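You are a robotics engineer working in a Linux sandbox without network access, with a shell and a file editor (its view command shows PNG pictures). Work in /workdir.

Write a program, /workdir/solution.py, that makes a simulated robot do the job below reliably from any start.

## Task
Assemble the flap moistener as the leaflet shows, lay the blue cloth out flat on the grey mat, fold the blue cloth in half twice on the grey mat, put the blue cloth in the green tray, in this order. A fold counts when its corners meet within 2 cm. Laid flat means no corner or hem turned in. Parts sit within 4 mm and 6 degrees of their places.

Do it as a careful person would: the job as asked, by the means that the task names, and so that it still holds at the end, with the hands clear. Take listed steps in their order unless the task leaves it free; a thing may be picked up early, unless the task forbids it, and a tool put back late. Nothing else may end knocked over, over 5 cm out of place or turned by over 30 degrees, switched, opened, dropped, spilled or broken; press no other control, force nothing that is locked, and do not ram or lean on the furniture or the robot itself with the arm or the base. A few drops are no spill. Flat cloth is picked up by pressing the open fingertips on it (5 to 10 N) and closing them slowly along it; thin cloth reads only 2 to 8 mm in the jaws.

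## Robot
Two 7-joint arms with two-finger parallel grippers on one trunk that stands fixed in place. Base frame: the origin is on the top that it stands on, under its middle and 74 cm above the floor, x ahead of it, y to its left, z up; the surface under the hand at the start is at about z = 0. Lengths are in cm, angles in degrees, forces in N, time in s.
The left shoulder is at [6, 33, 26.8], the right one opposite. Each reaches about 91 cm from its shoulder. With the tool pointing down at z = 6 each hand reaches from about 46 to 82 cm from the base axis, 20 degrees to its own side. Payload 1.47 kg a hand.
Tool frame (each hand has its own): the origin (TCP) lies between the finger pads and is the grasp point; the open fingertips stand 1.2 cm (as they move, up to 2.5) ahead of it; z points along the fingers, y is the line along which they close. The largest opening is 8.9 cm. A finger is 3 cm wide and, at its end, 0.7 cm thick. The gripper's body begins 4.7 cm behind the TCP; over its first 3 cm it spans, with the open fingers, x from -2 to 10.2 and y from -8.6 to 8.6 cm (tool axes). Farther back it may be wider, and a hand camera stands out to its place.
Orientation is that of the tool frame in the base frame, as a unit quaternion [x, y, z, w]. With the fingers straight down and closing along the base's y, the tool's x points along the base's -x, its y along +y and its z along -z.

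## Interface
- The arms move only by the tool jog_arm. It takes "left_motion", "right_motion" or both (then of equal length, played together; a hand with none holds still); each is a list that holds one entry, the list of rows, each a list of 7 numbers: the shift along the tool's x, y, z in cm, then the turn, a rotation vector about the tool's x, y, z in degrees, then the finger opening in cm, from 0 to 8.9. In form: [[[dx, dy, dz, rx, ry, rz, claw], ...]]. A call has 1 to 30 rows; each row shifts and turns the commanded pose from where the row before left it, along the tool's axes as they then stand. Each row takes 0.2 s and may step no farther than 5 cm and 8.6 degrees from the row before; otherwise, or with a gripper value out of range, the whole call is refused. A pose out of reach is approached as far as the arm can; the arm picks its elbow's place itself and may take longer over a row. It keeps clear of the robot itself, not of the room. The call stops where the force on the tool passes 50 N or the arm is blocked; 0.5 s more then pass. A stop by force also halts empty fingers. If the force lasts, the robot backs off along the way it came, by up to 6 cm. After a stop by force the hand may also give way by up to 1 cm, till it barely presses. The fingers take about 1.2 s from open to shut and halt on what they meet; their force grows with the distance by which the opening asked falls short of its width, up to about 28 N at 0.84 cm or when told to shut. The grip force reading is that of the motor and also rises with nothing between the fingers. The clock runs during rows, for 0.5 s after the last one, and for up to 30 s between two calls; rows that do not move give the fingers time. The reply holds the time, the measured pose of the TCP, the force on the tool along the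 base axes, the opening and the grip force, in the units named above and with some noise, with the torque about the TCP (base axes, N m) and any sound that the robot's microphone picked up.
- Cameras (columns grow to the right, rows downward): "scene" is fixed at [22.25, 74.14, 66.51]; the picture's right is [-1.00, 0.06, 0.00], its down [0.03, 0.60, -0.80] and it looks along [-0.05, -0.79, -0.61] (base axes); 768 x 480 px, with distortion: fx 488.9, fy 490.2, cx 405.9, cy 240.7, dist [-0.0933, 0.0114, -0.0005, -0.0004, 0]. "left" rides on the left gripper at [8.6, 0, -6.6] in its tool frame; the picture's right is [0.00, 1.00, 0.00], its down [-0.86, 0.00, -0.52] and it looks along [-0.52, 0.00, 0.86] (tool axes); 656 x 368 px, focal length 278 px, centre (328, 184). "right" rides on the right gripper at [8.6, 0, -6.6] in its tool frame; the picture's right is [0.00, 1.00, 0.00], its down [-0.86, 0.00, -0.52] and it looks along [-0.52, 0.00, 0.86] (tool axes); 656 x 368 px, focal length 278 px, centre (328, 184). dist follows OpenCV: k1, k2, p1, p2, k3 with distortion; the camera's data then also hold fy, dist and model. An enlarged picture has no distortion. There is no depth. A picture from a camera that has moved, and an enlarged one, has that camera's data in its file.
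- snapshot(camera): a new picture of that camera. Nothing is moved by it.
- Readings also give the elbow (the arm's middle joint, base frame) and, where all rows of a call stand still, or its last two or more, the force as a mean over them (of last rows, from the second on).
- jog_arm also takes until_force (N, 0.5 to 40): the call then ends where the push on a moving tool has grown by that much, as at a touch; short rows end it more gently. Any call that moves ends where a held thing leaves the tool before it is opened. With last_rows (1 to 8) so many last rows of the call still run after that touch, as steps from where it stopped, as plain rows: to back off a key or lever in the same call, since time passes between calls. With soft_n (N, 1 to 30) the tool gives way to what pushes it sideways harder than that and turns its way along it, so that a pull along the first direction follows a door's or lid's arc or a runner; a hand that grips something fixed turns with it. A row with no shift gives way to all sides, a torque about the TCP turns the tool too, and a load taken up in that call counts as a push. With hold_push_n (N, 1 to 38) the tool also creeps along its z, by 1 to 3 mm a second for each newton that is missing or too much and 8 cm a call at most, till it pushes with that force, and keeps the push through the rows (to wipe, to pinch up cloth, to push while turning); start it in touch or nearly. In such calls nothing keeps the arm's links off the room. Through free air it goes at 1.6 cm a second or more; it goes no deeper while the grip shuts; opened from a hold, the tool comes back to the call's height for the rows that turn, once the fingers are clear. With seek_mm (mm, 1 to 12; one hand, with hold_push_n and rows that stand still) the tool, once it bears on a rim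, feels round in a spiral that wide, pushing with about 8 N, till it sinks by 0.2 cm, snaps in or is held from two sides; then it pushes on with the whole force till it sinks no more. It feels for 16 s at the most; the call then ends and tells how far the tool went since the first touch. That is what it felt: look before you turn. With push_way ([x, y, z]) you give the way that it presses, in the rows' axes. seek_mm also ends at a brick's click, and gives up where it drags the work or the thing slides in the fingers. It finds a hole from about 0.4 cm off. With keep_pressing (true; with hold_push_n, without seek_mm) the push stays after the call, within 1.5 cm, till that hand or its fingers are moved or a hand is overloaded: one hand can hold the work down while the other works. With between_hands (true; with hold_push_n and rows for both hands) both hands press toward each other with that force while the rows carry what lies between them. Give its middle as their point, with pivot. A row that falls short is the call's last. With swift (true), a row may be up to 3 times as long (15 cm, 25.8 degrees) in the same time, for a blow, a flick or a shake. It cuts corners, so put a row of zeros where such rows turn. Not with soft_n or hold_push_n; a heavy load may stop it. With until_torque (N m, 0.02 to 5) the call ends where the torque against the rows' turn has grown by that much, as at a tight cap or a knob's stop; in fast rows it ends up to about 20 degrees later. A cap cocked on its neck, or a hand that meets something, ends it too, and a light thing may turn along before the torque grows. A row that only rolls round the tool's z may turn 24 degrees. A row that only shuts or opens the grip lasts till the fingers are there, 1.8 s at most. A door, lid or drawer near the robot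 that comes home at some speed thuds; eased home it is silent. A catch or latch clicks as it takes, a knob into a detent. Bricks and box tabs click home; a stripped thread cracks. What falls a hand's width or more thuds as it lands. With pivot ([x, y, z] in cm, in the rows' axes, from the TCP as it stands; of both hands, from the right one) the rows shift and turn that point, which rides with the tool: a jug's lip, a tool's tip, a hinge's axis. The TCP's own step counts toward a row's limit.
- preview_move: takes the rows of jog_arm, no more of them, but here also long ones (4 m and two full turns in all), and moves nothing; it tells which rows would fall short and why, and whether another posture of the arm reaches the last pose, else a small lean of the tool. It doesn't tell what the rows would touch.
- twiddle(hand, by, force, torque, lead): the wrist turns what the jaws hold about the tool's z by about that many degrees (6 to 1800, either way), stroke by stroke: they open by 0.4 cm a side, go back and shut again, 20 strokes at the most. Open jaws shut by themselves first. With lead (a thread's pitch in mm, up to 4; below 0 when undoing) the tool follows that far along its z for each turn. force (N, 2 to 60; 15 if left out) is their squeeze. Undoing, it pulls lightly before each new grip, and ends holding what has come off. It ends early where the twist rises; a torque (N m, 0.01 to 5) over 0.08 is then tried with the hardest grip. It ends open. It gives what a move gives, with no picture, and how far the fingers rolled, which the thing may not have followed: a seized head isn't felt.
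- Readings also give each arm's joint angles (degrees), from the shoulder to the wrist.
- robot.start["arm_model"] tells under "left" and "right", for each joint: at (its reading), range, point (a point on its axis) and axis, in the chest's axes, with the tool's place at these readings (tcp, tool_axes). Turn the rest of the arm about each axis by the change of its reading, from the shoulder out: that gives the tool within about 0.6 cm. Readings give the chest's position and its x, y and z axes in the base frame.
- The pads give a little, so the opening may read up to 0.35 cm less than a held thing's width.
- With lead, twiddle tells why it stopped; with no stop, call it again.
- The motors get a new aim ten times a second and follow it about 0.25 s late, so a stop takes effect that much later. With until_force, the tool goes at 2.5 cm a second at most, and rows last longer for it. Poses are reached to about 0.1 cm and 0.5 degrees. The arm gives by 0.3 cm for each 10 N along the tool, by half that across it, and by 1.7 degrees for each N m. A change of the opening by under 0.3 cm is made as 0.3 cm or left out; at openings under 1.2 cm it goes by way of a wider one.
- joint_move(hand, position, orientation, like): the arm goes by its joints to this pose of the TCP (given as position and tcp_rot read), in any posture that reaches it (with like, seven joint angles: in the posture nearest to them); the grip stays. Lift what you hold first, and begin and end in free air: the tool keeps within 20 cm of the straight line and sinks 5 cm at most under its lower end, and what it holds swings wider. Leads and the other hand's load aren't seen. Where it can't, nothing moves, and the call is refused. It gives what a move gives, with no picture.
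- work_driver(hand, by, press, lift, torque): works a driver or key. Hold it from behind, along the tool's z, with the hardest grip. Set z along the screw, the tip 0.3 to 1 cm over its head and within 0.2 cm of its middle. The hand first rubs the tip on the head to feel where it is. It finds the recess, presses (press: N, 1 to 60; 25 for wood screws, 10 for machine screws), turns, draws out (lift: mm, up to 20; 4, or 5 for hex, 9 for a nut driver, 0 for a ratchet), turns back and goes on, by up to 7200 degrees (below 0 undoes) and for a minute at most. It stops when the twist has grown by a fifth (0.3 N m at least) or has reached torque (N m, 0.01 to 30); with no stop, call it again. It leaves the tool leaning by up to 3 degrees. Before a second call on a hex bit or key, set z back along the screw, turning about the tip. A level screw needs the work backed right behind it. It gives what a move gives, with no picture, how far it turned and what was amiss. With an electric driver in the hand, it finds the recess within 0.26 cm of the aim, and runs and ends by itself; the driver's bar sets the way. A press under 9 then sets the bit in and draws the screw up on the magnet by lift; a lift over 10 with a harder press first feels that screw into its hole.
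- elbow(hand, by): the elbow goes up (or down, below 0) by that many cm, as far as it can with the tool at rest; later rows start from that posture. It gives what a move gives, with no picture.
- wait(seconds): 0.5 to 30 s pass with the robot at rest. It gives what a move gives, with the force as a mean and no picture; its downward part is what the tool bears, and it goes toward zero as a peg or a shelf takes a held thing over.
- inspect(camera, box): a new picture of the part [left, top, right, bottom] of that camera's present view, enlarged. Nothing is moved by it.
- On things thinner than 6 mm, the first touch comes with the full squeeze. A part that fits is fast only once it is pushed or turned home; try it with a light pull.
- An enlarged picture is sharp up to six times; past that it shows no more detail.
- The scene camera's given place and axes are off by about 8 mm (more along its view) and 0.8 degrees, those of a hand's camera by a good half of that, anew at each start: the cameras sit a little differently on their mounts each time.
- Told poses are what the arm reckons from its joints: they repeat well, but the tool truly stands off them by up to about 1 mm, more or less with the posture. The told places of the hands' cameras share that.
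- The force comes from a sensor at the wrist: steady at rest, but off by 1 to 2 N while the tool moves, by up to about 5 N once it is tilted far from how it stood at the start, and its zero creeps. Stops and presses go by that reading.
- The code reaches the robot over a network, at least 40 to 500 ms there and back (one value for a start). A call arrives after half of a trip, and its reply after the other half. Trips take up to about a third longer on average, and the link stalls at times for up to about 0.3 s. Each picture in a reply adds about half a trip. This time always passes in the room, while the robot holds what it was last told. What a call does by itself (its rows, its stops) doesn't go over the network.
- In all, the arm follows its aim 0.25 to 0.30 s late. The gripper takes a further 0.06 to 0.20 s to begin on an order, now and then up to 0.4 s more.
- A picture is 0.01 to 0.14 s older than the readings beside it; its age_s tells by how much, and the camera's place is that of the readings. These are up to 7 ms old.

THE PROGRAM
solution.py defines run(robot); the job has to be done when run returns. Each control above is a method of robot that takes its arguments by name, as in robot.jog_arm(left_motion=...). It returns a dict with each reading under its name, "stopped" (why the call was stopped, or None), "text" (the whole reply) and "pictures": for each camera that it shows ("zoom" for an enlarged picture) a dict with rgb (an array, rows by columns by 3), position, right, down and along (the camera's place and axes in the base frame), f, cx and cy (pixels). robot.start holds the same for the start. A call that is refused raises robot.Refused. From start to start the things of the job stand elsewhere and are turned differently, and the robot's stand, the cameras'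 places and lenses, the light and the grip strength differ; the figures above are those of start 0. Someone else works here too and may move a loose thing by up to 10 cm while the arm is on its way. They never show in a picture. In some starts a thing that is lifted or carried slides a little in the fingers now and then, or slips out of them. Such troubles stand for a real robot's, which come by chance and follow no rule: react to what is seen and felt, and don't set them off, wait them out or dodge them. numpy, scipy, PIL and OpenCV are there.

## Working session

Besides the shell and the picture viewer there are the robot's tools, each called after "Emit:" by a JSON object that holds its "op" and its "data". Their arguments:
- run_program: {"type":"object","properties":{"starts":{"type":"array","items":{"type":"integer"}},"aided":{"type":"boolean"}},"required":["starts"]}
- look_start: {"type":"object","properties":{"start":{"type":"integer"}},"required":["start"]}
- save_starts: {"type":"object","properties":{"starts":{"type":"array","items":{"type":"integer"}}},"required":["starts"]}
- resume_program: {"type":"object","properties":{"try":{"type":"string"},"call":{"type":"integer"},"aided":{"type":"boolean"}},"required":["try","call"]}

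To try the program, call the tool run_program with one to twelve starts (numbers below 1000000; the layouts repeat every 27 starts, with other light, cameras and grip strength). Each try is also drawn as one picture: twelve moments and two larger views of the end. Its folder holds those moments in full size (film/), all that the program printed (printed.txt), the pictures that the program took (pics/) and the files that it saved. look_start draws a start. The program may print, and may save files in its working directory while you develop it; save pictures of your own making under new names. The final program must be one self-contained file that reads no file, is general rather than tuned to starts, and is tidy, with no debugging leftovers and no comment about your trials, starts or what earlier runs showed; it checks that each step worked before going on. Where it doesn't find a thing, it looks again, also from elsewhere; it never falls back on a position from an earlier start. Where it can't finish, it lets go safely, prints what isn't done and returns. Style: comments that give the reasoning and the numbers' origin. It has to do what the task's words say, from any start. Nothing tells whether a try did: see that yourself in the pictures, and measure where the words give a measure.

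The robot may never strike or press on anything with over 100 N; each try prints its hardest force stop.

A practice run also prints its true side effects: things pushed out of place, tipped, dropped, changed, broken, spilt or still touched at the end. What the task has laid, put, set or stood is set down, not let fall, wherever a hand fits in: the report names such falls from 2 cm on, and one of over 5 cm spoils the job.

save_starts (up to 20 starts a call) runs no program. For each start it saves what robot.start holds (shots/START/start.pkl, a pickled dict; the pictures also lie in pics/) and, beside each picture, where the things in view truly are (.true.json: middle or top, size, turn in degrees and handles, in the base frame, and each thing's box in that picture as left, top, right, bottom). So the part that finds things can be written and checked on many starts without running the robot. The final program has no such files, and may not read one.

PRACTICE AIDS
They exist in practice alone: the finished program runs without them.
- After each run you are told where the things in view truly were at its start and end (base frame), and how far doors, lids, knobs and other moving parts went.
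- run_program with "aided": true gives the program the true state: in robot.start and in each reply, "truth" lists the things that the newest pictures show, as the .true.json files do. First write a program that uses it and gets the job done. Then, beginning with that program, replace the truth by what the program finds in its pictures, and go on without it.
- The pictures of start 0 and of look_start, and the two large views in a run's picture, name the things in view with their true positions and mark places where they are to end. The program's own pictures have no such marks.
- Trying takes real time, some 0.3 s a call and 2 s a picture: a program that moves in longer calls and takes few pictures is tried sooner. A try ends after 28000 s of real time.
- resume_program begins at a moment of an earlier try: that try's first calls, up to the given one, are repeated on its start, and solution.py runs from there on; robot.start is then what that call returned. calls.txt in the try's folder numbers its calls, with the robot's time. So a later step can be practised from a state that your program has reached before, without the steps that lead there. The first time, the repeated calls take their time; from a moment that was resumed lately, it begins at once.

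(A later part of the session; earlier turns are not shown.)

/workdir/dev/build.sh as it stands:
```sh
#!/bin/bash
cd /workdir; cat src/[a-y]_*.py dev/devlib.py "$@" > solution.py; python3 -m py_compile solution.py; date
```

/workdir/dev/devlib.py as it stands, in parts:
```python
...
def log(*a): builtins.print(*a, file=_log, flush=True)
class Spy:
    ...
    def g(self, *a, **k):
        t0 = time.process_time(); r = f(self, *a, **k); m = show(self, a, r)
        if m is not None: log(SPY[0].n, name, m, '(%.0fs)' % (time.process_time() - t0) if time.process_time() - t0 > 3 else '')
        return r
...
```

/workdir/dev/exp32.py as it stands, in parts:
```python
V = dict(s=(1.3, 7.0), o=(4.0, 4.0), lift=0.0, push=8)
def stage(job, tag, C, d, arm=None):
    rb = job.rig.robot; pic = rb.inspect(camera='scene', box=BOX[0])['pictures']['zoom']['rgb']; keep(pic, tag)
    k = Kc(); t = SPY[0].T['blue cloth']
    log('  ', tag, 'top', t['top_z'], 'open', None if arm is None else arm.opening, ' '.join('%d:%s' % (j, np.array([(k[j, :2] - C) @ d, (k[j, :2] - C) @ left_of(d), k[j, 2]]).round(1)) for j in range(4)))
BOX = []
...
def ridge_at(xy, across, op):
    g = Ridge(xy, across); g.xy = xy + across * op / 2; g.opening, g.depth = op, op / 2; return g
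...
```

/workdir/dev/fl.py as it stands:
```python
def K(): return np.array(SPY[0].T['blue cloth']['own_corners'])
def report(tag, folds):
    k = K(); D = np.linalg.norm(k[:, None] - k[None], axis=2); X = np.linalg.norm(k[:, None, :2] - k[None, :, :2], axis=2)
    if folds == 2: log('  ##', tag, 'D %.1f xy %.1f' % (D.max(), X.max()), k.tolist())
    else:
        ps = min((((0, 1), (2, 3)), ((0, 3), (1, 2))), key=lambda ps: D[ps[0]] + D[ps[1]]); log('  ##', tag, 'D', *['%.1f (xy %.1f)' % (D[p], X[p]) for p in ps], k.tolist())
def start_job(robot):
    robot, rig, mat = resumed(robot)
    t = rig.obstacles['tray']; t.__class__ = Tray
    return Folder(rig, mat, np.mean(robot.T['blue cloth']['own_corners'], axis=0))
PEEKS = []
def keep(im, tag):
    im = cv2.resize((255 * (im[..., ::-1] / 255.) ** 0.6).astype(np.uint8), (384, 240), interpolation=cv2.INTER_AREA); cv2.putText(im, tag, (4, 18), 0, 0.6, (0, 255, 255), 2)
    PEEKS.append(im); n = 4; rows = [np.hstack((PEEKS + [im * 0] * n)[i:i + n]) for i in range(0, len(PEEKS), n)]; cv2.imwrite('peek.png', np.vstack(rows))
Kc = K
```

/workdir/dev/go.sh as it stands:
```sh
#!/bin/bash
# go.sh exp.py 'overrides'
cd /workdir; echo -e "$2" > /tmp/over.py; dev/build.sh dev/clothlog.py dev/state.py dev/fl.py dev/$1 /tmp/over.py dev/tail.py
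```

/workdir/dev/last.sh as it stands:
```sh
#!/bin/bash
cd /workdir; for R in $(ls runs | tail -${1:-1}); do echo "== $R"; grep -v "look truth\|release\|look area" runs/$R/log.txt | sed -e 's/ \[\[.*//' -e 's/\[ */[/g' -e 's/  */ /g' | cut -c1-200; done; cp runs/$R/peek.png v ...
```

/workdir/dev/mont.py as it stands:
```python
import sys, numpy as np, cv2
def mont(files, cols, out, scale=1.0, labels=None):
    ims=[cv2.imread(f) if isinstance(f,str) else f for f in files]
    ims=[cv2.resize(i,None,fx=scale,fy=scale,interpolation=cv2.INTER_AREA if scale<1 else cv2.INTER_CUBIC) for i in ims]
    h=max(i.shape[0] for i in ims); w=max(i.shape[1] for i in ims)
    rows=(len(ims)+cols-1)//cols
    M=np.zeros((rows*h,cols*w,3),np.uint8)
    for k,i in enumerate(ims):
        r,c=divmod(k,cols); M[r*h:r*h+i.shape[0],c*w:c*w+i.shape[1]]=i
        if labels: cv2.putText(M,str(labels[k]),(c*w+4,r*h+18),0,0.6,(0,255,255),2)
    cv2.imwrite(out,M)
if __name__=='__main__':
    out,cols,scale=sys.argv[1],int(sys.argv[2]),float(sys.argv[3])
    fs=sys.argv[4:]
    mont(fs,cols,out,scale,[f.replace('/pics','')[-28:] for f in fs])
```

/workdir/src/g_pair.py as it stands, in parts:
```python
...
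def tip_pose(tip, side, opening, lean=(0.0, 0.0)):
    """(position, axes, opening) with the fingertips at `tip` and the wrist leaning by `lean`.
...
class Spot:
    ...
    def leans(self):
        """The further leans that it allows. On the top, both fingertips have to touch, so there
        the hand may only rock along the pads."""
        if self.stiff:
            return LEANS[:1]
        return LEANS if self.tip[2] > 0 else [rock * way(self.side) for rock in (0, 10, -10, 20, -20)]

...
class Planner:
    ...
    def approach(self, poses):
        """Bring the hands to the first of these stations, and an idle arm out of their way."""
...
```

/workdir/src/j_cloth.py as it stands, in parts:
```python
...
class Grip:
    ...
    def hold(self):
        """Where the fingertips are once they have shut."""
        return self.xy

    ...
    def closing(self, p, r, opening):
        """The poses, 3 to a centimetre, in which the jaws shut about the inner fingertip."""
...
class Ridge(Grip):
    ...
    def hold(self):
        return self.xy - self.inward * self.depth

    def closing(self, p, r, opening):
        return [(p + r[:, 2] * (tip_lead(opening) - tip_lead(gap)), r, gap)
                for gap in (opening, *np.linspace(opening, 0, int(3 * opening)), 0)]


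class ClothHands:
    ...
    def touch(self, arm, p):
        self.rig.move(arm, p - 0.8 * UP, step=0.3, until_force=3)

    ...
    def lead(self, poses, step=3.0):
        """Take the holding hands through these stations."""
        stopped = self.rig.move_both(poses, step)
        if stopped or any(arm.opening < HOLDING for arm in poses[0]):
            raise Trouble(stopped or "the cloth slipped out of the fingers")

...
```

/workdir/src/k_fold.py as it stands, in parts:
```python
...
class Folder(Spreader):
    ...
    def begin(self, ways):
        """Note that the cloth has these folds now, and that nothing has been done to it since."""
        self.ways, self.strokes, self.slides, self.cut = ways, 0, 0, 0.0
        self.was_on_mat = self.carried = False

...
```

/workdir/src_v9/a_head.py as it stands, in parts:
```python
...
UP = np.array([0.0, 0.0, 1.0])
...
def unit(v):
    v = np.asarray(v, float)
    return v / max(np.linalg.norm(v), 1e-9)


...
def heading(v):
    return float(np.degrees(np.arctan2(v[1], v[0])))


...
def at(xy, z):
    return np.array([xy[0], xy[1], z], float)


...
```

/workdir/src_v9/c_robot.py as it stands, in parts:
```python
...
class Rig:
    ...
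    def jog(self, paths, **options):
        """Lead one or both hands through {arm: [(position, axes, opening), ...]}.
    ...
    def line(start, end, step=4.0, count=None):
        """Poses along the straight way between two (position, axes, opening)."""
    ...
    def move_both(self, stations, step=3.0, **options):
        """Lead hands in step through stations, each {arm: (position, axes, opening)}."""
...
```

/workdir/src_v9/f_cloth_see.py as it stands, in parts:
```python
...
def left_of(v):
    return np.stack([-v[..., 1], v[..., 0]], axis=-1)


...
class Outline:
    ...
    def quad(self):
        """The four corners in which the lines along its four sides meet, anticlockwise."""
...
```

Emit:
{"op": "resume_program", "data": {"try": "074_start17", "call": 204, "aided": true}}

```text
start 17: the program ran to its end; ended at 454 s after 27 calls; force stops 0; side effects: none; picture: runs/079_start17/film.png
truly, at the start (base frame, cm): moistener foot middle [10.7, -11.5, 0.8], turned -59.0 degrees; blue well middle [28.2, -19.4, 2.6], turned -13.0 degrees; felt wick middle [41.9, -30.9, 0.9], turned -46.0 degrees; white roller middle [28.2, -30.2, 2.2], turned 11.0 degrees; steel collar middle [39.4, -18.7, 0.6], turned -66.0 degrees; blue cloth middle [27.2, 13.6, 2.4], its own corners [[25.1, 16.6, 0.1], [24.3, 3.1, 0.2], [23.0, 14.8, 4.7], [25.2, 24.0, 0.1]], 21% lying open; moistener leaflet middle [60.9, -22.1, 13.3], turned -101.0 degrees; green tray middle [27.2, -48.7, 1.1], turned -82.0 degrees; roller chock middle [28.3, -30.2, 0.6], turned -79.0 degrees
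truly, at the end (base frame, cm): moistener foot middle [10.7, -11.5, 0.8], turned -59.0 degrees; blue well middle [10.7, -11.5, 3.6], turned -59.0 degrees; white roller middle [10.6, -11.4, 5.2], turned 31.0 degrees; steel collar middle [10.6, -11.5, 6.0], turned -59.0 degrees; blue cloth middle [35.9, 9.4, 0.6], its own corners [[41.5, 1.9, 0.7], [41.8, 4.9, 0.7], [43.0, 2.9, 1.3], [41.6, 1.3, 0.7]], 28% lying open; grey mat top [28.3, 14.0, 0.0], turned -90.0 degrees; green tray top [27.2, -48.7, 0.4], turned -82.0 degrees; roller chock middle [28.3, -30.2, 0.6], turned -79.0 degrees; moistener leaflet middle [60.9, -22.1, 13.3], turned -101.0 degrees; green tray middle [27.2, -48.7, 1.1], turned -82.0 degrees
```

```bash
cd /workdir/dev; ./go.sh exp32.py "V.update(s=(5.0,), o=(5.0,), push=3)"
```

```text
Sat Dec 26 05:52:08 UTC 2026
```

Emit:
{"op": "resume_program", "data": {"try": "074_start17", "call": 204, "aided": true}}

```text
start 17: the program ran to its end; ended at 452 s after 22 calls; force stops 0; side effects: none; picture: runs/080_start17/film.png
truly, at the start (base frame, cm): moistener foot middle [10.7, -11.5, 0.8], turned -59.0 degrees; blue well middle [28.2, -19.4, 2.6], turned -13.0 degrees; felt wick middle [41.9, -30.9, 0.9], turned -46.0 degrees; white roller middle [28.2, -30.2, 2.2], turned 11.0 degrees; steel collar middle [39.4, -18.7, 0.6], turned -66.0 degrees; blue cloth middle [27.2, 13.6, 2.4], its own corners [[25.1, 16.6, 0.1], [24.3, 3.1, 0.2], [23.0, 14.8, 4.7], [25.2, 24.0, 0.1]], 21% lying open; moistener leaflet middle [60.9, -22.1, 13.3], turned -101.0 degrees; green tray middle [27.2, -48.7, 1.1], turned -82.0 degrees; roller chock middle [28.3, -30.2, 0.6], turned -79.0 degrees
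truly, at the end (base frame, cm): moistener foot middle [10.7, -11.5, 0.8], turned -59.0 degrees; blue well middle [10.7, -11.5, 3.6], turned -59.0 degrees; white roller middle [10.6, -11.4, 5.2], turned 31.0 degrees; steel collar middle [10.6, -11.5, 6.0], turned -59.0 degrees; blue cloth middle [35.1, 7.1, 0.5], its own corners [[40.8, -0.4, 0.7], [40.2, 1.4, 0.1], [41.0, -0.2, 0.9], [40.1, -1.1, 0.6]], 27% lying open; grey mat top [28.3, 14.0, 0.0], turned -90.0 degrees; green tray top [27.2, -48.7, 0.4], turned -82.0 degrees; yellow t-shirt middle [28.8, 49.4, 5.2], its own corners (two of the hem, then the upper outer ends) [[38.5, 52.5, 4.9], [38.2, 46.0, 5.5], [31.6, 43.8, 5.0], [31.0, 55.0, 5.0]], the middle of its top edge [38.7, 49.5, 4.7], 28% lying open; folded yellow t-shirt middle [30.6, 48.8, 3.0], turned -89.0 degrees; folded yellow t-shirt middle [30.1, 49.2, 1.0], turned -91.0 degrees
```

```bash
cd /workdir/dev; ./last.sh 2; python3 mont.py ../view/a.png 1 0.85 $(ls -d ../runs/* | tail -2 | sed 's/$/\/peek.png/')
```

```text
== 079_start17
{'s': (6.5, 6.5), 'o': (6.0, 5.0), 'lift': 0.0, 'push': 8}
 ## half misfit 0.2 D 1.0 (xy 0.4) 0.6 (xy 0.6)
arm left side 0.056047698141199476 toward [-0. 1.]
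 shut0 top 3.0 open 0.33 0:[13.3 12.1 0.1] 1:[13.4 10.9 1.3] 2:[14.4 -11.5 0.1] 3:[13.4 -12.6 0.1]
 open1 top 3.4 open 4.99 0:[13.3 12.2 0.1] 1:[13.5 11. 1.1] 2:[14.5 -11.5 0.1] 3:[13.4 -12.7 0.1]
 shut1 top 4.3 open 0.33 0:[13.5 10.6 0.1] 1:[13.4 9.2 1.3] 2:[14.5 -10.2 0.1] 3:[13.4 -11.6 0.1]
 hang top 19.6 open 0.33 0:[13.1 1.1 4.1] 1:[13. 2.3 6.1] 2:[14.2 -0.9 5.4] 3:[12.8 -1.2 3.8]
 laid top 4.3 open 0.33 0:[12.8 -6.1 0.7] 1:[13.1 -3.1 0.7] 2:[14.2 -5.1 1.3] 3:[12.9 -6.7 0.7]
 free top 3.1 open None 0:[12.8 -6.1 0.7] 1:[13.1 -3.1 0.7] 2:[14.3 -5.1 1.3] 3:[12.9 -6.7 0.7]
 ## quarter misfit 2.1 D 3.6 xy 3.6
== 080_start17
{'s': (5.0,), 'o': (5.0,), 'lift': 0.0, 'push': 3}
 ## half misfit 0.3 D 1.0 (xy 0.4) 0.6 (xy 0.6)
arm left side 0.20172464090528308 toward [-0. 1.]
 shut0 top 2.3 open 0.53 0:[12.8 12.9 0.1] 1:[12.8 12.5 1. ] 2:[13.8 -11.9 0.1] 3:[12.9 -13. 0.1]
 hang top 17.6 open 0.48 0:[11.2 1. 2. ] 1:[11.3 2.4 2.6] 2:[10.9 -0.7 2.4] 3:[10.5 -0.6 1.4]
 laid top 2.9 open 0.48 0:[12.1 -8.3 0.7] 1:[11.5 -6.6 0.1] 2:[12. -8. 1.] 3:[11.3 -9.1 0.7]
 free top 2.8 open None 0:[12.1 -8.4 0.7] 1:[11.5 -6.6 0.1] 2:[12.3 -8.2 0.9] 3:[11.4 -9.1 0.6]
 ## quarter misfit 1.0 D 2.6 xy 2.5
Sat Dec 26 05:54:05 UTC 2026
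```

View /workdir/view/a.png

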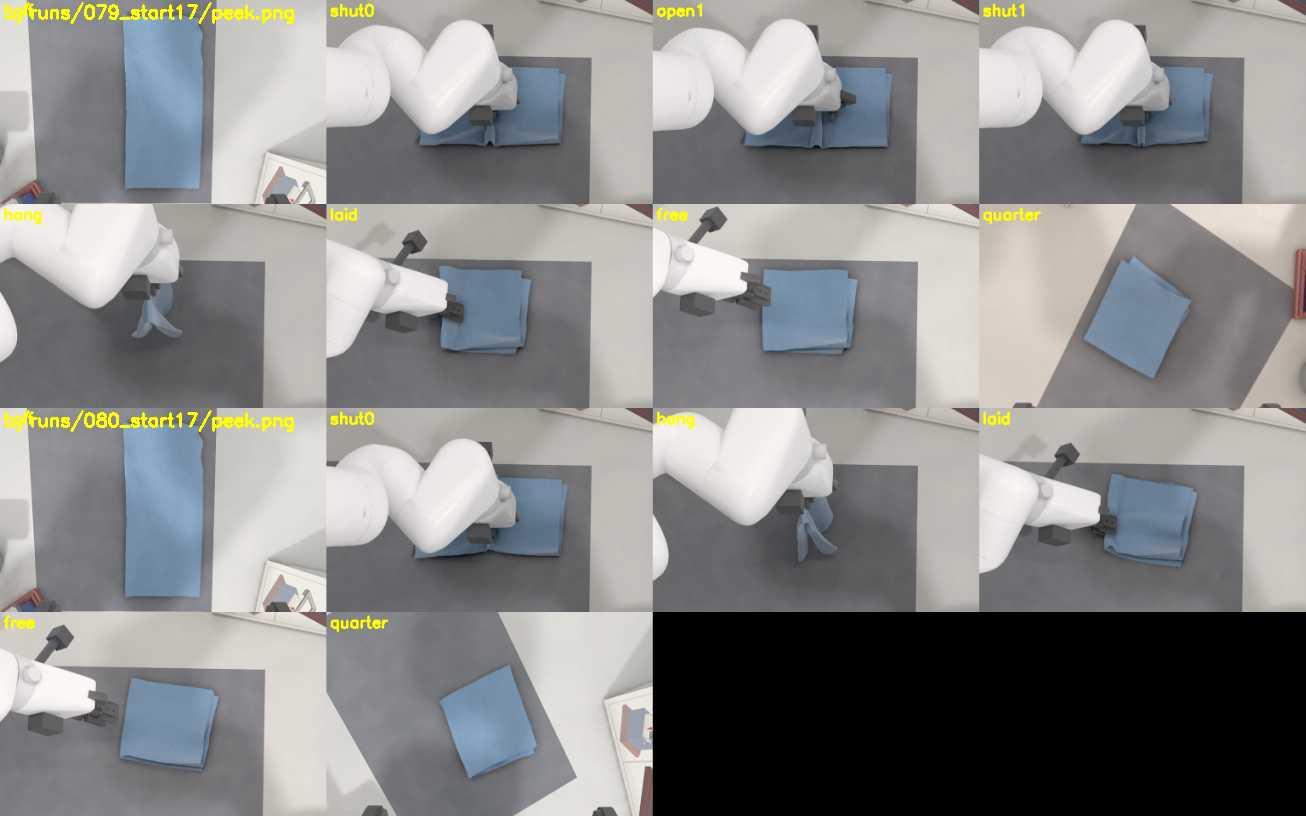

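```bash
cd /workdir; tail -12 runs/078_start17/spy.txt | cut -c1-420
```

```text
16 36 441.9 jog_arm {} R17 p[33.3, 3.67, 11.1] f[0.9, -0.2, 0.6] o6.01 q[56, 3, -5, 135, 13, 34, 126]
17 37 443.1 jog_arm {} L3 p[32.46, 14.66, 4.9] f[-0.4, 0.6, -0.3] o6.01 q[28, -8, 4, 163, 54, 20, 76] R3 p[33.25, 4.92, 4.84] f[0.4, -0.1, 0.7] o6.01 q[50, 12, 3, 138, 44, 18, 98]
18 41 445.7 jog_arm {'until_force': 3} L11 p[32.5, 14.62, 2.69] f[-0.2, 0.3, 1.4] o6.01 q[30, -2, 3, 161, 65, 17, 66] stopped in row 10 (left hand): the force on the tool changed by as much as was asked; the commanded pose now lies on the row's line, as far along as the tool got
19 45 448.1 jog_arm {'until_force': 3} R11 p[33.23, 4.99, 2.73] f[0.0, -0.2, 2.5] o6.01 q[49, 16, 5, 137, 48, 15, 93] stopped in row 9 (right hand): the force on the tool changed by as much as was asked; the commanded pose now lies on the row's line, as far along as the tool got
20 60 453.1 jog_arm {'hold_push_n': 8} L20 p[32.78, 14.53, 3.04] f[1.4, -0.7, 9.2] o0.35 q[30, -2, 4, 161, 65, 17, 66] R20 p[33.44, 5.08, 3.04] f[1.0, 1.0, 7.5] o0.44 q[48, 16, 5, 137, 49, 15, 93]
21 61  inspect {'camera': 'scene', 'box': [210, 102, 450, 252]}
22 69 454.8 jog_arm {} L5 p[32.71, 15.44, 10.71] f[1.7, -29.9, -0.7] o0.35 q[20, -15, 0, 156, 33, 45, 90] R5 p[32.86, 5.31, 10.89] f[-1.3, 29.8, 0.7] o0.44 q[59, 4, -5, 135, 15, 31, 125]
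23 70  inspect {'camera': 'scene', 'box': [210, 102, 450, 252]}
24 77 456.6 jog_arm {} L5 p[32.77, 16.01, 19.76] f[2.3, -37.1, -0.4] o0.35 q[17, -27, 0, 149, 25, 62, 99] R5 p[33.21, 4.14, 19.67] f[-2.4, 36.6, 1.1] o0.4 q[57, -4, -6, 129, 9, 47, 130]
25 78  inspect {'camera': 'scene', 'box': [210, 102, 450, 252]}
26 97 461.7 jog_arm {} L22 p[27.03, 15.79, 4.27] f[2.4, -36.2, 1.4] o0.35 q[25, -13, 4, 167, 48, 31, 80] R22 p[27.42, 3.49, 4.17] f[-2.1, 35.5, 2.0] o0.4 q[58, 8, 0, 145, 19, 17, 126]
27 109 464.6 jog_arm {} L1 p[27.36, 14.5, 4.62] f[-0.7, -0.2, 0.3] o2.97 q[27, -12, 4, 166, 51, 31, 78] R1 p[27.35, 1.32, 3.12] f[0.4, -0.1, 0.7] o2.99 q[59, 8, -1, 147, 16, 19, 129] left hand out of reach, approached as far as the arm can: row 1 (row 1: the arm can't take that pose from this posture; short by 0.0 cm and 4.0 degrees)
```

```bash
cd /workdir/dev; cat >> exp32.py <<'EOF'
def two_fold(job, o, V):
    rig = job.rig; q = o.quad(); d = job.ways[0]; order = np.argsort(q @ d); C = q[order[:2]].mean(0); H = q[order[2:]].mean(0); d = unit(H - C); mid = (C + H) / 2
    pic = rig.robot.snapshot(camera='scene')['pictures']['scene']; P = (at(mid, 3) - pic['position']); u = np.array([P @ pic['right'], P @ pic['down']]) / (P @ pic['along']) * pic['f'] + (pic['cx'], pic['cy'])
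    BOX[:] = [[int(u[0] - 120), int(max(u[1] - 85, 0)), int(u[0] + 120), int(max(u[1] - 85, 0) + 150)]]
    t = left_of(d) * V.get('sense', 1); ac, ah = job.arms; hang = 12.0
    gc = ridge_at(C + d * V['sc'] - t * V.get('err', 0), left_of(d), V['oc']); gh = ridge_at(H - d * V['sh'] - t * V.get('err', 0), left_of(d), V['oh']); grips = {ac: gc, ah: gh}
    sides = {ac: heading(-d), ah: heading(d)}; leans = {ac: -d * V['lc'], ah: d * V['lh']}
    def station(shift, z, tilt=0, op=False): return {a: tip_pose(at(g.hold() + shift, z), sides[a], g.opening if op else 0, leans[a] + t * tilt) for a, g in grips.items()}
    poses = [station(0, 9, 0, True), station(0, 0, 0, True)]
    job.planner.approach(poses); downs = poses[1]
    rig.move_both([{arm: (p + 2.5 * UP, r, claw) for arm, (p, r, claw) in downs.items()}])
    for arm in downs: job.touch(arm, downs[arm][0])
    for group in V['order']:
        arms = [dict(c=ac, h=ah)[x] for x in group]
        rig.jog({a: grips[a].closing(a.aim_p, a.aim_r, a.claw) for a in arms}, hold_push_n=V['push']); stage(job, 'shut ' + group, C, d, arms[-1])
    log('openings', ac.opening, ah.opening)
    job.lead([station(0, 8), station(0, hang + 5)], 2.0); stage(job, 'hang', C, d); log(ac.force, ah.force)
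    for i, (low, tilt) in enumerate(V['lays']):
        end = t * 6
        lay = [station(end - t * b, z, tilt * k) for b, z, k in ((hang + 5, hang + 4, 0), (hang + 4, hang + .5, 0), (hang - 3, hang - 4, 0.3), (.45 * hang, .55 * hang, 0.5), (3, max(4.5, low + 1), 0.8), (0, low, 1))]
        job.lead(([station(end, 8), station(end - t * 6, hang + 5)] if i else []) + lay, 2.0); stage(job, 'laid %s %s' % (low, tilt), C, d)
    rig.jog({a: rig.line((a.aim_p, a.aim_r, 0), (a.aim_p, a.aim_r, 2.0), count=4) + [(a.aim_p, a.aim_r, 2.0)] * 2 for a in job.arms})
    for a in job.arms: a.busy = False
    rig.move_both([{a: (a.aim_p - 5 * a.aim_r[:, 2], a.aim_r, 2.0) for a in job.arms}], 1.5); stage(job, 'free', C, d); job.centre = mid; job.begin([d, -t])
EOF
./go.sh exp32.py "V.update(H='ridge', sc=1.3, oc=5, lc=0, sh=1.3, oh=5, lh=0, order=['ch'], spin=(38,2,-90), lays=[(1.0,0),(2.5,0),(0.3,0),(2.5,35),(1.0,35)], carry=1)"
```

```text
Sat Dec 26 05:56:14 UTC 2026
```

Emit:
{"op": "resume_program", "data": {"try": "074_start17", "call": 204, "aided": true}}

```text
start 17: the program ran to its end; ended at 543 s after 55 calls; force stops 0; side effects: none; picture: runs/081_start17/film.png
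truly, at the start (base frame, cm): moistener foot middle [10.7, -11.5, 0.8], turned -59.0 degrees; blue well middle [28.2, -19.4, 2.6], turned -13.0 degrees; felt wick middle [41.9, -30.9, 0.9], turned -46.0 degrees; white roller middle [28.2, -30.2, 2.2], turned 11.0 degrees; steel collar middle [39.4, -18.7, 0.6], turned -66.0 degrees; blue cloth middle [27.2, 13.6, 2.4], its own corners [[25.1, 16.6, 0.1], [24.3, 3.1, 0.2], [23.0, 14.8, 4.7], [25.2, 24.0, 0.1]], 21% lying open; moistener leaflet middle [60.9, -22.1, 13.3], turned -101.0 degrees; green tray middle [27.2, -48.7, 1.1], turned -82.0 degrees; roller chock middle [28.3, -30.2, 0.6], turned -79.0 degrees
truly, at the end (base frame, cm): moistener foot middle [10.7, -11.5, 0.8], turned -59.0 degrees; blue well middle [10.7, -11.5, 3.6], turned -59.0 degrees; white roller middle [10.6, -11.4, 5.2], turned 31.0 degrees; steel collar middle [10.6, -11.5, 6.0], turned -59.0 degrees; blue cloth middle [26.9, -45.3, 2.0], its own corners [[32.4, -33.5, 4.1], [23.6, -42.2, 0.7], [18.4, -44.2, 0.5], [24.8, -36.7, 3.7]], 29% lying open; grey mat top [28.3, 14.0, 0.0], turned -90.0 degrees; green tray top [27.2, -48.7, 0.4], turned -82.0 degrees; yellow t-shirt middle [28.8, 49.4, 5.2], its own corners (two of the hem, then the upper outer ends) [[38.5, 52.5, 4.9], [38.2, 46.0, 5.5], [31.6, 43.8, 5.0], [31.0, 55.0, 5.0]], the middle of its top edge [38.7, 49.5, 4.7], 28% lying open; folded yellow t-shirt middle [30.6, 48.8, 3.0], turned -89.0 degrees; green tray middle [27.2, -48.7, 1.1], turned -82.0 degrees; folded yellow t-shirt middle [30.1, 49.2, 1.0], turned -91.0 degrees; roller chock middle [28.3, -30.2, 0.6], turned -79.0 degrees
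```

```bash
cd /workdir/dev; ./last.sh 1; python3 mont.py ../view/a.png 1 0.85 $(ls -d ../runs/* | tail -1 | sed 's/$/\/peek.png/')
```

```text
== 081_start17
{'s': (1.3, 7.0), 'o': (4.0, 4.0), 'lift': 0.0, 'push': 8, 'H': 'ridge', 'sc': 1.3, 'oc': 5, 'lc': 0, 'sh': 1.3, 'oh': 5, 'lh': 0, 'order': ['ch'], 'spin': (38, 2, -90), 'lays': [(1.0, 0), (2.5, 0), (
 ## half misfit 0.3 D 1.0 (xy 0.4) 0.6 (xy 0.6)
10 slide [36. 8.] -> [38. 2.] by -90 
 ## spun misfit 0.4 D 1.0 (xy 0.4) 0.6 (xy 0.6)
 shut ch top 2.0 open 0.92 0:[13.6 13.1 0.1] 1:[13.9 11.8 1. ] 2:[14.1 -12. 0.2] 3:[13.6 -11.9 0.1]
openings 0.88 0.92
 hang top 18.2 open None 0:[7.7 1. 0.1] 1:[13.2 1. 4.3] 2:[13.8 -0.9 4.7] 3:[8. -1.6 0.7]
[0.3 -2.7 0. ] [0.2 2.9 0.5]
 laid 1.0 0 top 5.0 open None 0:[6.3 -5. 0.1] 1:[13.2 -5.4 0.5] 2:[13.9 -5.7 0.3] 3:[6.1 -7.3 0.1]
 laid 2.5 0 top 3.6 open None 0:[7.5 -4.2 0.1] 1:[12.8 -4. 0.7] 2:[13.6 -5.4 0.1] 3:[4.6 -5.1 0.1]
 laid 0.3 0 top 4.8 open None 0:[7.3 -5.3 0.2] 1:[12.7 -5.4 0.5] 2:[13.9 -5.6 0.1] 3:[4.4 -6.2 0.1]
 laid 2.5 35 top 4.5 open None 0:[8.2 -5.4 0.8] 1:[13.3 -4.1 0.8] 2:[12.9 -6.2 0.1] 3:[5.1 -7.6 0.1]
 laid 1.0 35 top 5.4 open None 0:[8.4 -4.6 0.9] 1:[13.3 -4.8 1.2] 2:[12.8 -6.3 0.6] 3:[4.5 -7.6 0.1]
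 free top 3.9 open None 0:[8.4 -4.6 0.7] 1:[13.3 -5.1 1.1] 2:[12.9 -6.6 0.5] 3:[4.4 -7.7 0.1]
 ## quarter misfit 5.8 D 9.4 xy 9.3
48 pinch r 0.29 
 ## tray misfit 11.6 D 18.0 xy 17.6
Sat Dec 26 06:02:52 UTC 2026
```

View /workdir/view/a.png

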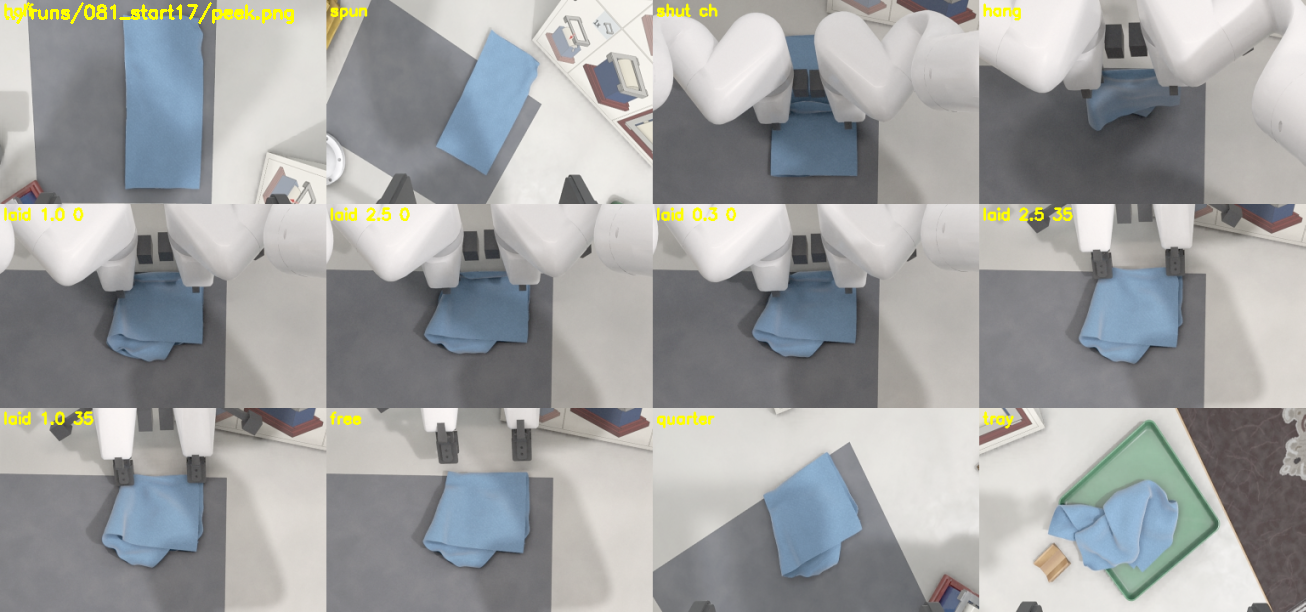

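```bash
cd /workdir/dev; ./go.sh exp32.py "V.update(H='ridge', sc=1.6, oc=7.5, lc=4, sh=1.6, oh=7.5, lh=4, order=['ch'], spin=(36,4,-90), lays=[(2.5,0),(1.0,35),(1.0,0)], carry=1)"
```

```text
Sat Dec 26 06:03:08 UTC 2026
```

Emit:
{"op": "resume_program", "data": {"try": "074_start17", "call": 204, "aided": true}}

```text
start 17: the program ran to its end; ended at 526 s after 47 calls; force stops 0; side effects: none; picture: runs/082_start17/film.png
truly, at the start (base frame, cm): moistener foot middle [10.7, -11.5, 0.8], turned -59.0 degrees; blue well middle [28.2, -19.4, 2.6], turned -13.0 degrees; felt wick middle [41.9, -30.9, 0.9], turned -46.0 degrees; white roller middle [28.2, -30.2, 2.2], turned 11.0 degrees; steel collar middle [39.4, -18.7, 0.6], turned -66.0 degrees; blue cloth middle [27.2, 13.6, 2.4], its own corners [[25.1, 16.6, 0.1], [24.3, 3.1, 0.2], [23.0, 14.8, 4.7], [25.2, 24.0, 0.1]], 21% lying open; moistener leaflet middle [60.9, -22.1, 13.3], turned -101.0 degrees; green tray middle [27.2, -48.7, 1.1], turned -82.0 degrees; roller chock middle [28.3, -30.2, 0.6], turned -79.0 degrees
truly, at the end (base frame, cm): moistener foot middle [10.7, -11.5, 0.8], turned -59.0 degrees; blue well middle [10.7, -11.5, 3.6], turned -59.0 degrees; white roller middle [10.6, -11.4, 5.2], turned 31.0 degrees; steel collar middle [10.6, -11.5, 6.0], turned -59.0 degrees; blue cloth middle [26.7, -48.8, 1.0], its own corners [[20.1, -40.9, 0.5], [19.2, -44.4, 1.3], [18.7, -43.7, 1.5], [19.5, -43.5, 1.2]], 27% lying open; grey mat top [28.3, 14.0, 0.0], turned -90.0 degrees; green tray top [27.2, -48.7, 0.4], turned -82.0 degrees; yellow t-shirt middle [28.8, 49.4, 5.2], its own corners (two of the hem, then the upper outer ends) [[38.5, 52.5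, 4.9], [38.2, 46.0, 5.5], [31.6, 43.8, 5.0], [31.0, 55.0, 5.0]], the middle of its top edge [38.7, 49.5, 4.7], 28% lying open; folded yellow t-shirt middle [30.6, 48.8, 3.0], turned -89.0 degrees; green tray middle [27.2, -48.7, 1.1], turned -82.0 degrees; folded yellow t-shirt middle [30.1, 49.2, 1.0], turned -91.0 degrees; roller chock middle [28.3, -30.2, 0.6], turned -79.0 degrees
```

```bash
cd /workdir/dev; ./last.sh 1; python3 mont.py ../view/a.png 1 0.85 $(ls -d ../runs/* | tail -1 | sed 's/$/\/peek.png/')
```

```text
== 082_start17
{'s': (1.3, 7.0), 'o': (4.0, 4.0), 'lift': 0.0, 'push': 8, 'H': 'ridge', 'sc': 1.6, 'oc': 7.5, 'lc': 4, 'sh': 1.6, 'oh': 7.5, 'lh': 4, 'order': ['ch'], 'spin': (36, 4, -90), 'lays': [(2.5, 0), (1.0, 3
 ## half misfit 0.3 D 1.0 (xy 0.4) 0.6 (xy 0.6)
9 slide [36. 8.] -> [36. 4.] by -90 
 ## spun misfit 0.3 D 1.0 (xy 0.4) 0.6 (xy 0.6)
 shut ch top 3.1 open 0.44 0:[14.4 10.8 0.1] 1:[14.2 10.2 0.9] 2:[13.7 -11. 0.1] 3:[13.1 -11.2 0.1]
openings 0.79 0.44
 hang top 19.7 open None 0:[14.1 -0.8 6. ] 1:[13.6 1.8 6.5] 2:[13. -1.6 5.5] 3:[12.1 -1.2 5.3]
[-0.2 -1.7 -1.1] [0.2 1.6 0.6]
 laid 2.5 0 top 5.0 open None 0:[13.7 -3. 0.9] 1:[13.4 -0.5 0.5] 2:[12.6 -4.7 0.2] 3:[12. -4.5 0.1]
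 laid 1.0 35 top 3.4 open None 0:[14. -3.9 0.9] 1:[13.7 -2.4 0.9] 2:[12.7 -5.4 0.3] 3:[12. -5.3 0.2]
 laid 1.0 0 top 3.7 open None 0:[13.7 -3.8 0.8] 1:[13.7 -2.4 0.9] 2:[12.7 -5.3 0.2] 3:[11.9 -5.1 0.2]
 free top 4.2 open None 0:[13.4 -4. 0.8] 1:[13.6 -2.7 0.9] 2:[12.6 -5.9 0.1] 3:[11.8 -5.6 0.1]
 ## quarter misfit 2.0 D 3.5 xy 3.4
40 pinch r 0.35 
 ## tray misfit 3.3 D 3.7 xy 3.6
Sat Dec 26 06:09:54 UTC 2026
```

View /workdir/view/a.png

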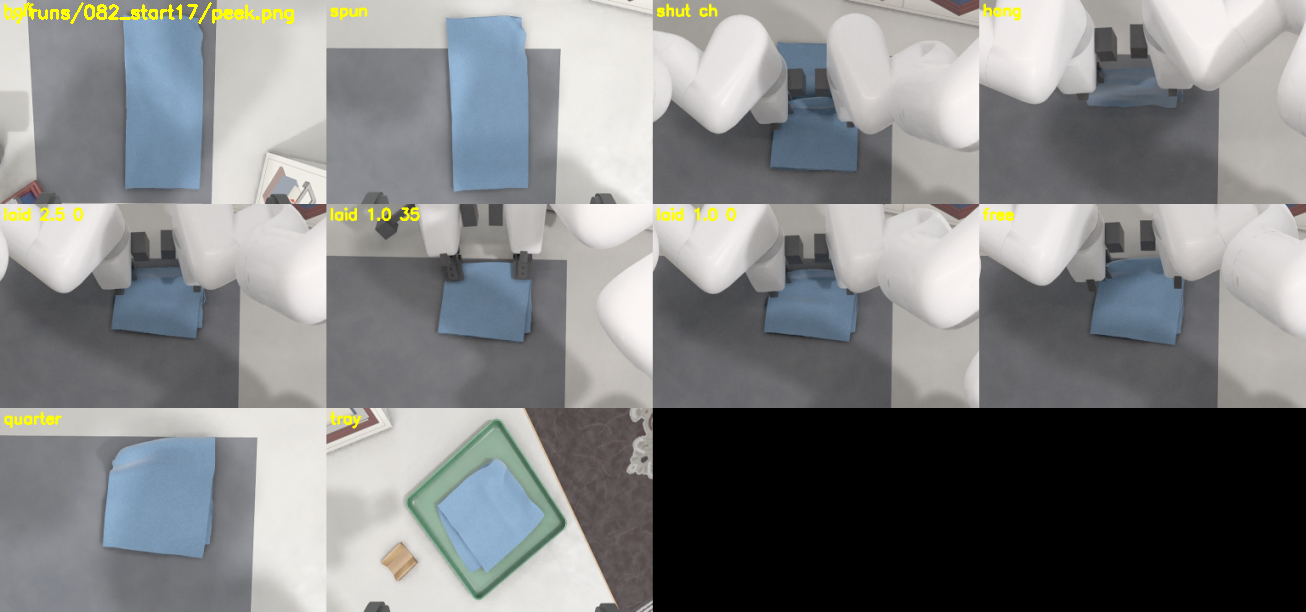

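```bash
cd /workdir/dev; grep -h "^PAIR_PINCH" ../runs/071_start0/solution.py ../runs/058_start19/solution.py; python3 quarters.py 071 | grep -v "xy [4-9]\.\|xy [0-9][0-9]" | cut -c2-; python3 quarters.py 058 | grep -v "xy [4-9]\.\|xy [0-9][0-9]" | cut -c2-
```

```text
PAIR_PINCH = (5.8, 3.9)          # two corners that lie on each other
_start0 254 c0 xy 3.7 0:[-1.3 -3.2  0.6] 1:[-0.4  0.4  0.8] 2:[ 0.9 -1.2  0.6] 3:[ 0.5 -0.8  0.1]
_start0 268 c1 xy 2.0 0:[-0.2 -2.   1.5] 1:[-0.4 -0.1  1.5] 2:[0.2 0.  1. ] 3:[ 0.1 -0.2  0.5]
_start0 276 c1 xy 1.6 0:[ 0.1 -1.3  1.3] 1:[-0.5  0.1  1.5] 2:[0.1 0.1 0.8] 3:[ 0.1 -0.2  0.5]
start15 486 c0 xy 1.5 0:[-0.2 -0.8  0.6] 1:[-0.7 -0.6  0.1] 2:[-1.6 -0.4  1.8] 3:[-0.4  0.1  1.7]
start15 497 c0 xy 1.5 0:[ 0.2 -0.7  0.2] 1:[-0.3 -0.5  0.1] 2:[-0.8  0.3  1.4] 3:[0.2 0.4 0.9]
start15 511 c1 xy 0.6 0:[-0.1 -0.4  0.8] 1:[ 0.1 -0.8  0.5] 2:[-0.1 -0.2  2.1] 3:[ 0.  -0.2  1.5]
start15 522 c1 xy 0.6 0:[-0.  -0.4  0.7] 1:[ 0.1 -0.8  0.5] 2:[ 0.1 -0.3  1.8] 3:[ 0.1 -0.2  1.5]
start20 448 c0 xy 1.8 0:[-0.5  0.6  1.1] 1:[-1.  -1.1  1. ] 2:[-0.2 -0.4  0.1] 3:[ 0.5 -0.9  0.4]
start20 456 c0 xy 1.7 0:[-0.2  0.7  0.8] 1:[-0.6 -0.7  0.8] 2:[-0.2 -0.3  0.1] 3:[ 0.7 -0.8  0.1]
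_start3 464 c1 xy 3.5 0:[-0.4  0.4  0.6] 1:[-0.2  0.1  0.5] 2:[ 1.2 -2.5  1.4] 3:[-1.3 -0.   2. ]
_start3 625 c0 xy 2.1 0:[-0.2 -0.6  2. ] 1:[-1.7 -1.4  0.3] 2:[-1.2 -0.   0.7] 3:[-2.2 -1.1  1.5]
_start3 643 c1 xy 1.9 0:[-0.8 -0.8  2.6] 1:[-1.3 -1.7  0.8] 2:[-0.2 -0.6  1.1] 3:[-1.6 -2.   1.7]
_start3 651 c1 xy 1.6 0:[-0.5 -0.4  1.7] 1:[-0.9 -1.9  0.7] 2:[-0.2 -0.5  0.7] 3:[-0.8 -1.2  1.6]
_start3 808 c0 xy 2.4 0:[-0.4  0.4  0.4] 1:[-1.9 -1.5  1.2] 2:[-0.5  0.3  0.6] 3:[ 0.2 -0.5  0.1]
start13 381 c0 xy 2.1 0:[-0.   0.1  0.9] 1:[-0.  -0.9  0.6] 2:[-0.4 -1.   0.1] 3:[-1.7 -1.   1.5]
start13 390 c0 xy 1.4 0:[-0.   0.6  0.7] 1:[-0.  -0.4  0.4] 2:[-0.4 -0.7  0.1] 3:[-0.9  0.2  1.4]
start19 277 c0 xy 1.4 0:[-1.2 -1.   0.9] 1:[-1.  -0.7  1.8] 2:[-1.3 -0.9  1.3] 3:[-0.1 -1.6  0.8]
start19 288 c0 xy 1.5 0:[-0.9 -0.8  0.3] 1:[-0.4  0.1  1.1] 2:[-0.6 -0.3  0.7] 3:[ 0.1 -1.4  0.1]
start21 579 c0 xy 2.2 0:[0.  0.4 0.1] 1:[-0.2 -0.1  0.1] 2:[-1.2 -0.2  0.3] 3:[-2.  -0.5  0.8]
start21 587 c0 xy 1.8 0:[0.1 0.3 0.1] 1:[-0.2 -0.1  0.1] 2:[-1.2 -0.3  0.3] 3:[-1.6 -0.3  0.8]
_start3 504 c0 xy 1.9 0:[-0.3 -1.7  1. ] 1:[-1.4 -0.4  1.8] 2:[ 0.5 -0.7  0.1] 3:[-0.8  0.2  0.1]
_start3 513 c0 xy 2.1 0:[ 0.4 -1.4  1. ] 1:[-0.6  0.3  1.7] 2:[ 0.5 -0.7  0.1] 3:[-0.9  0.2  0.1]
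_start3 527 c0 xy 2.1 0:[ 0.4 -1.3  1. ] 1:[-0.6  0.2  1.7] 2:[ 0.5 -0.7  0.2] 3:[-0.9  0.2  0.1]
```

```bash
cd /workdir/dev; RAW=1 python3 crop.py 3 0.75 074_start17:224,233,441 074_start26:268,278,634
```

```text
(no output)
```

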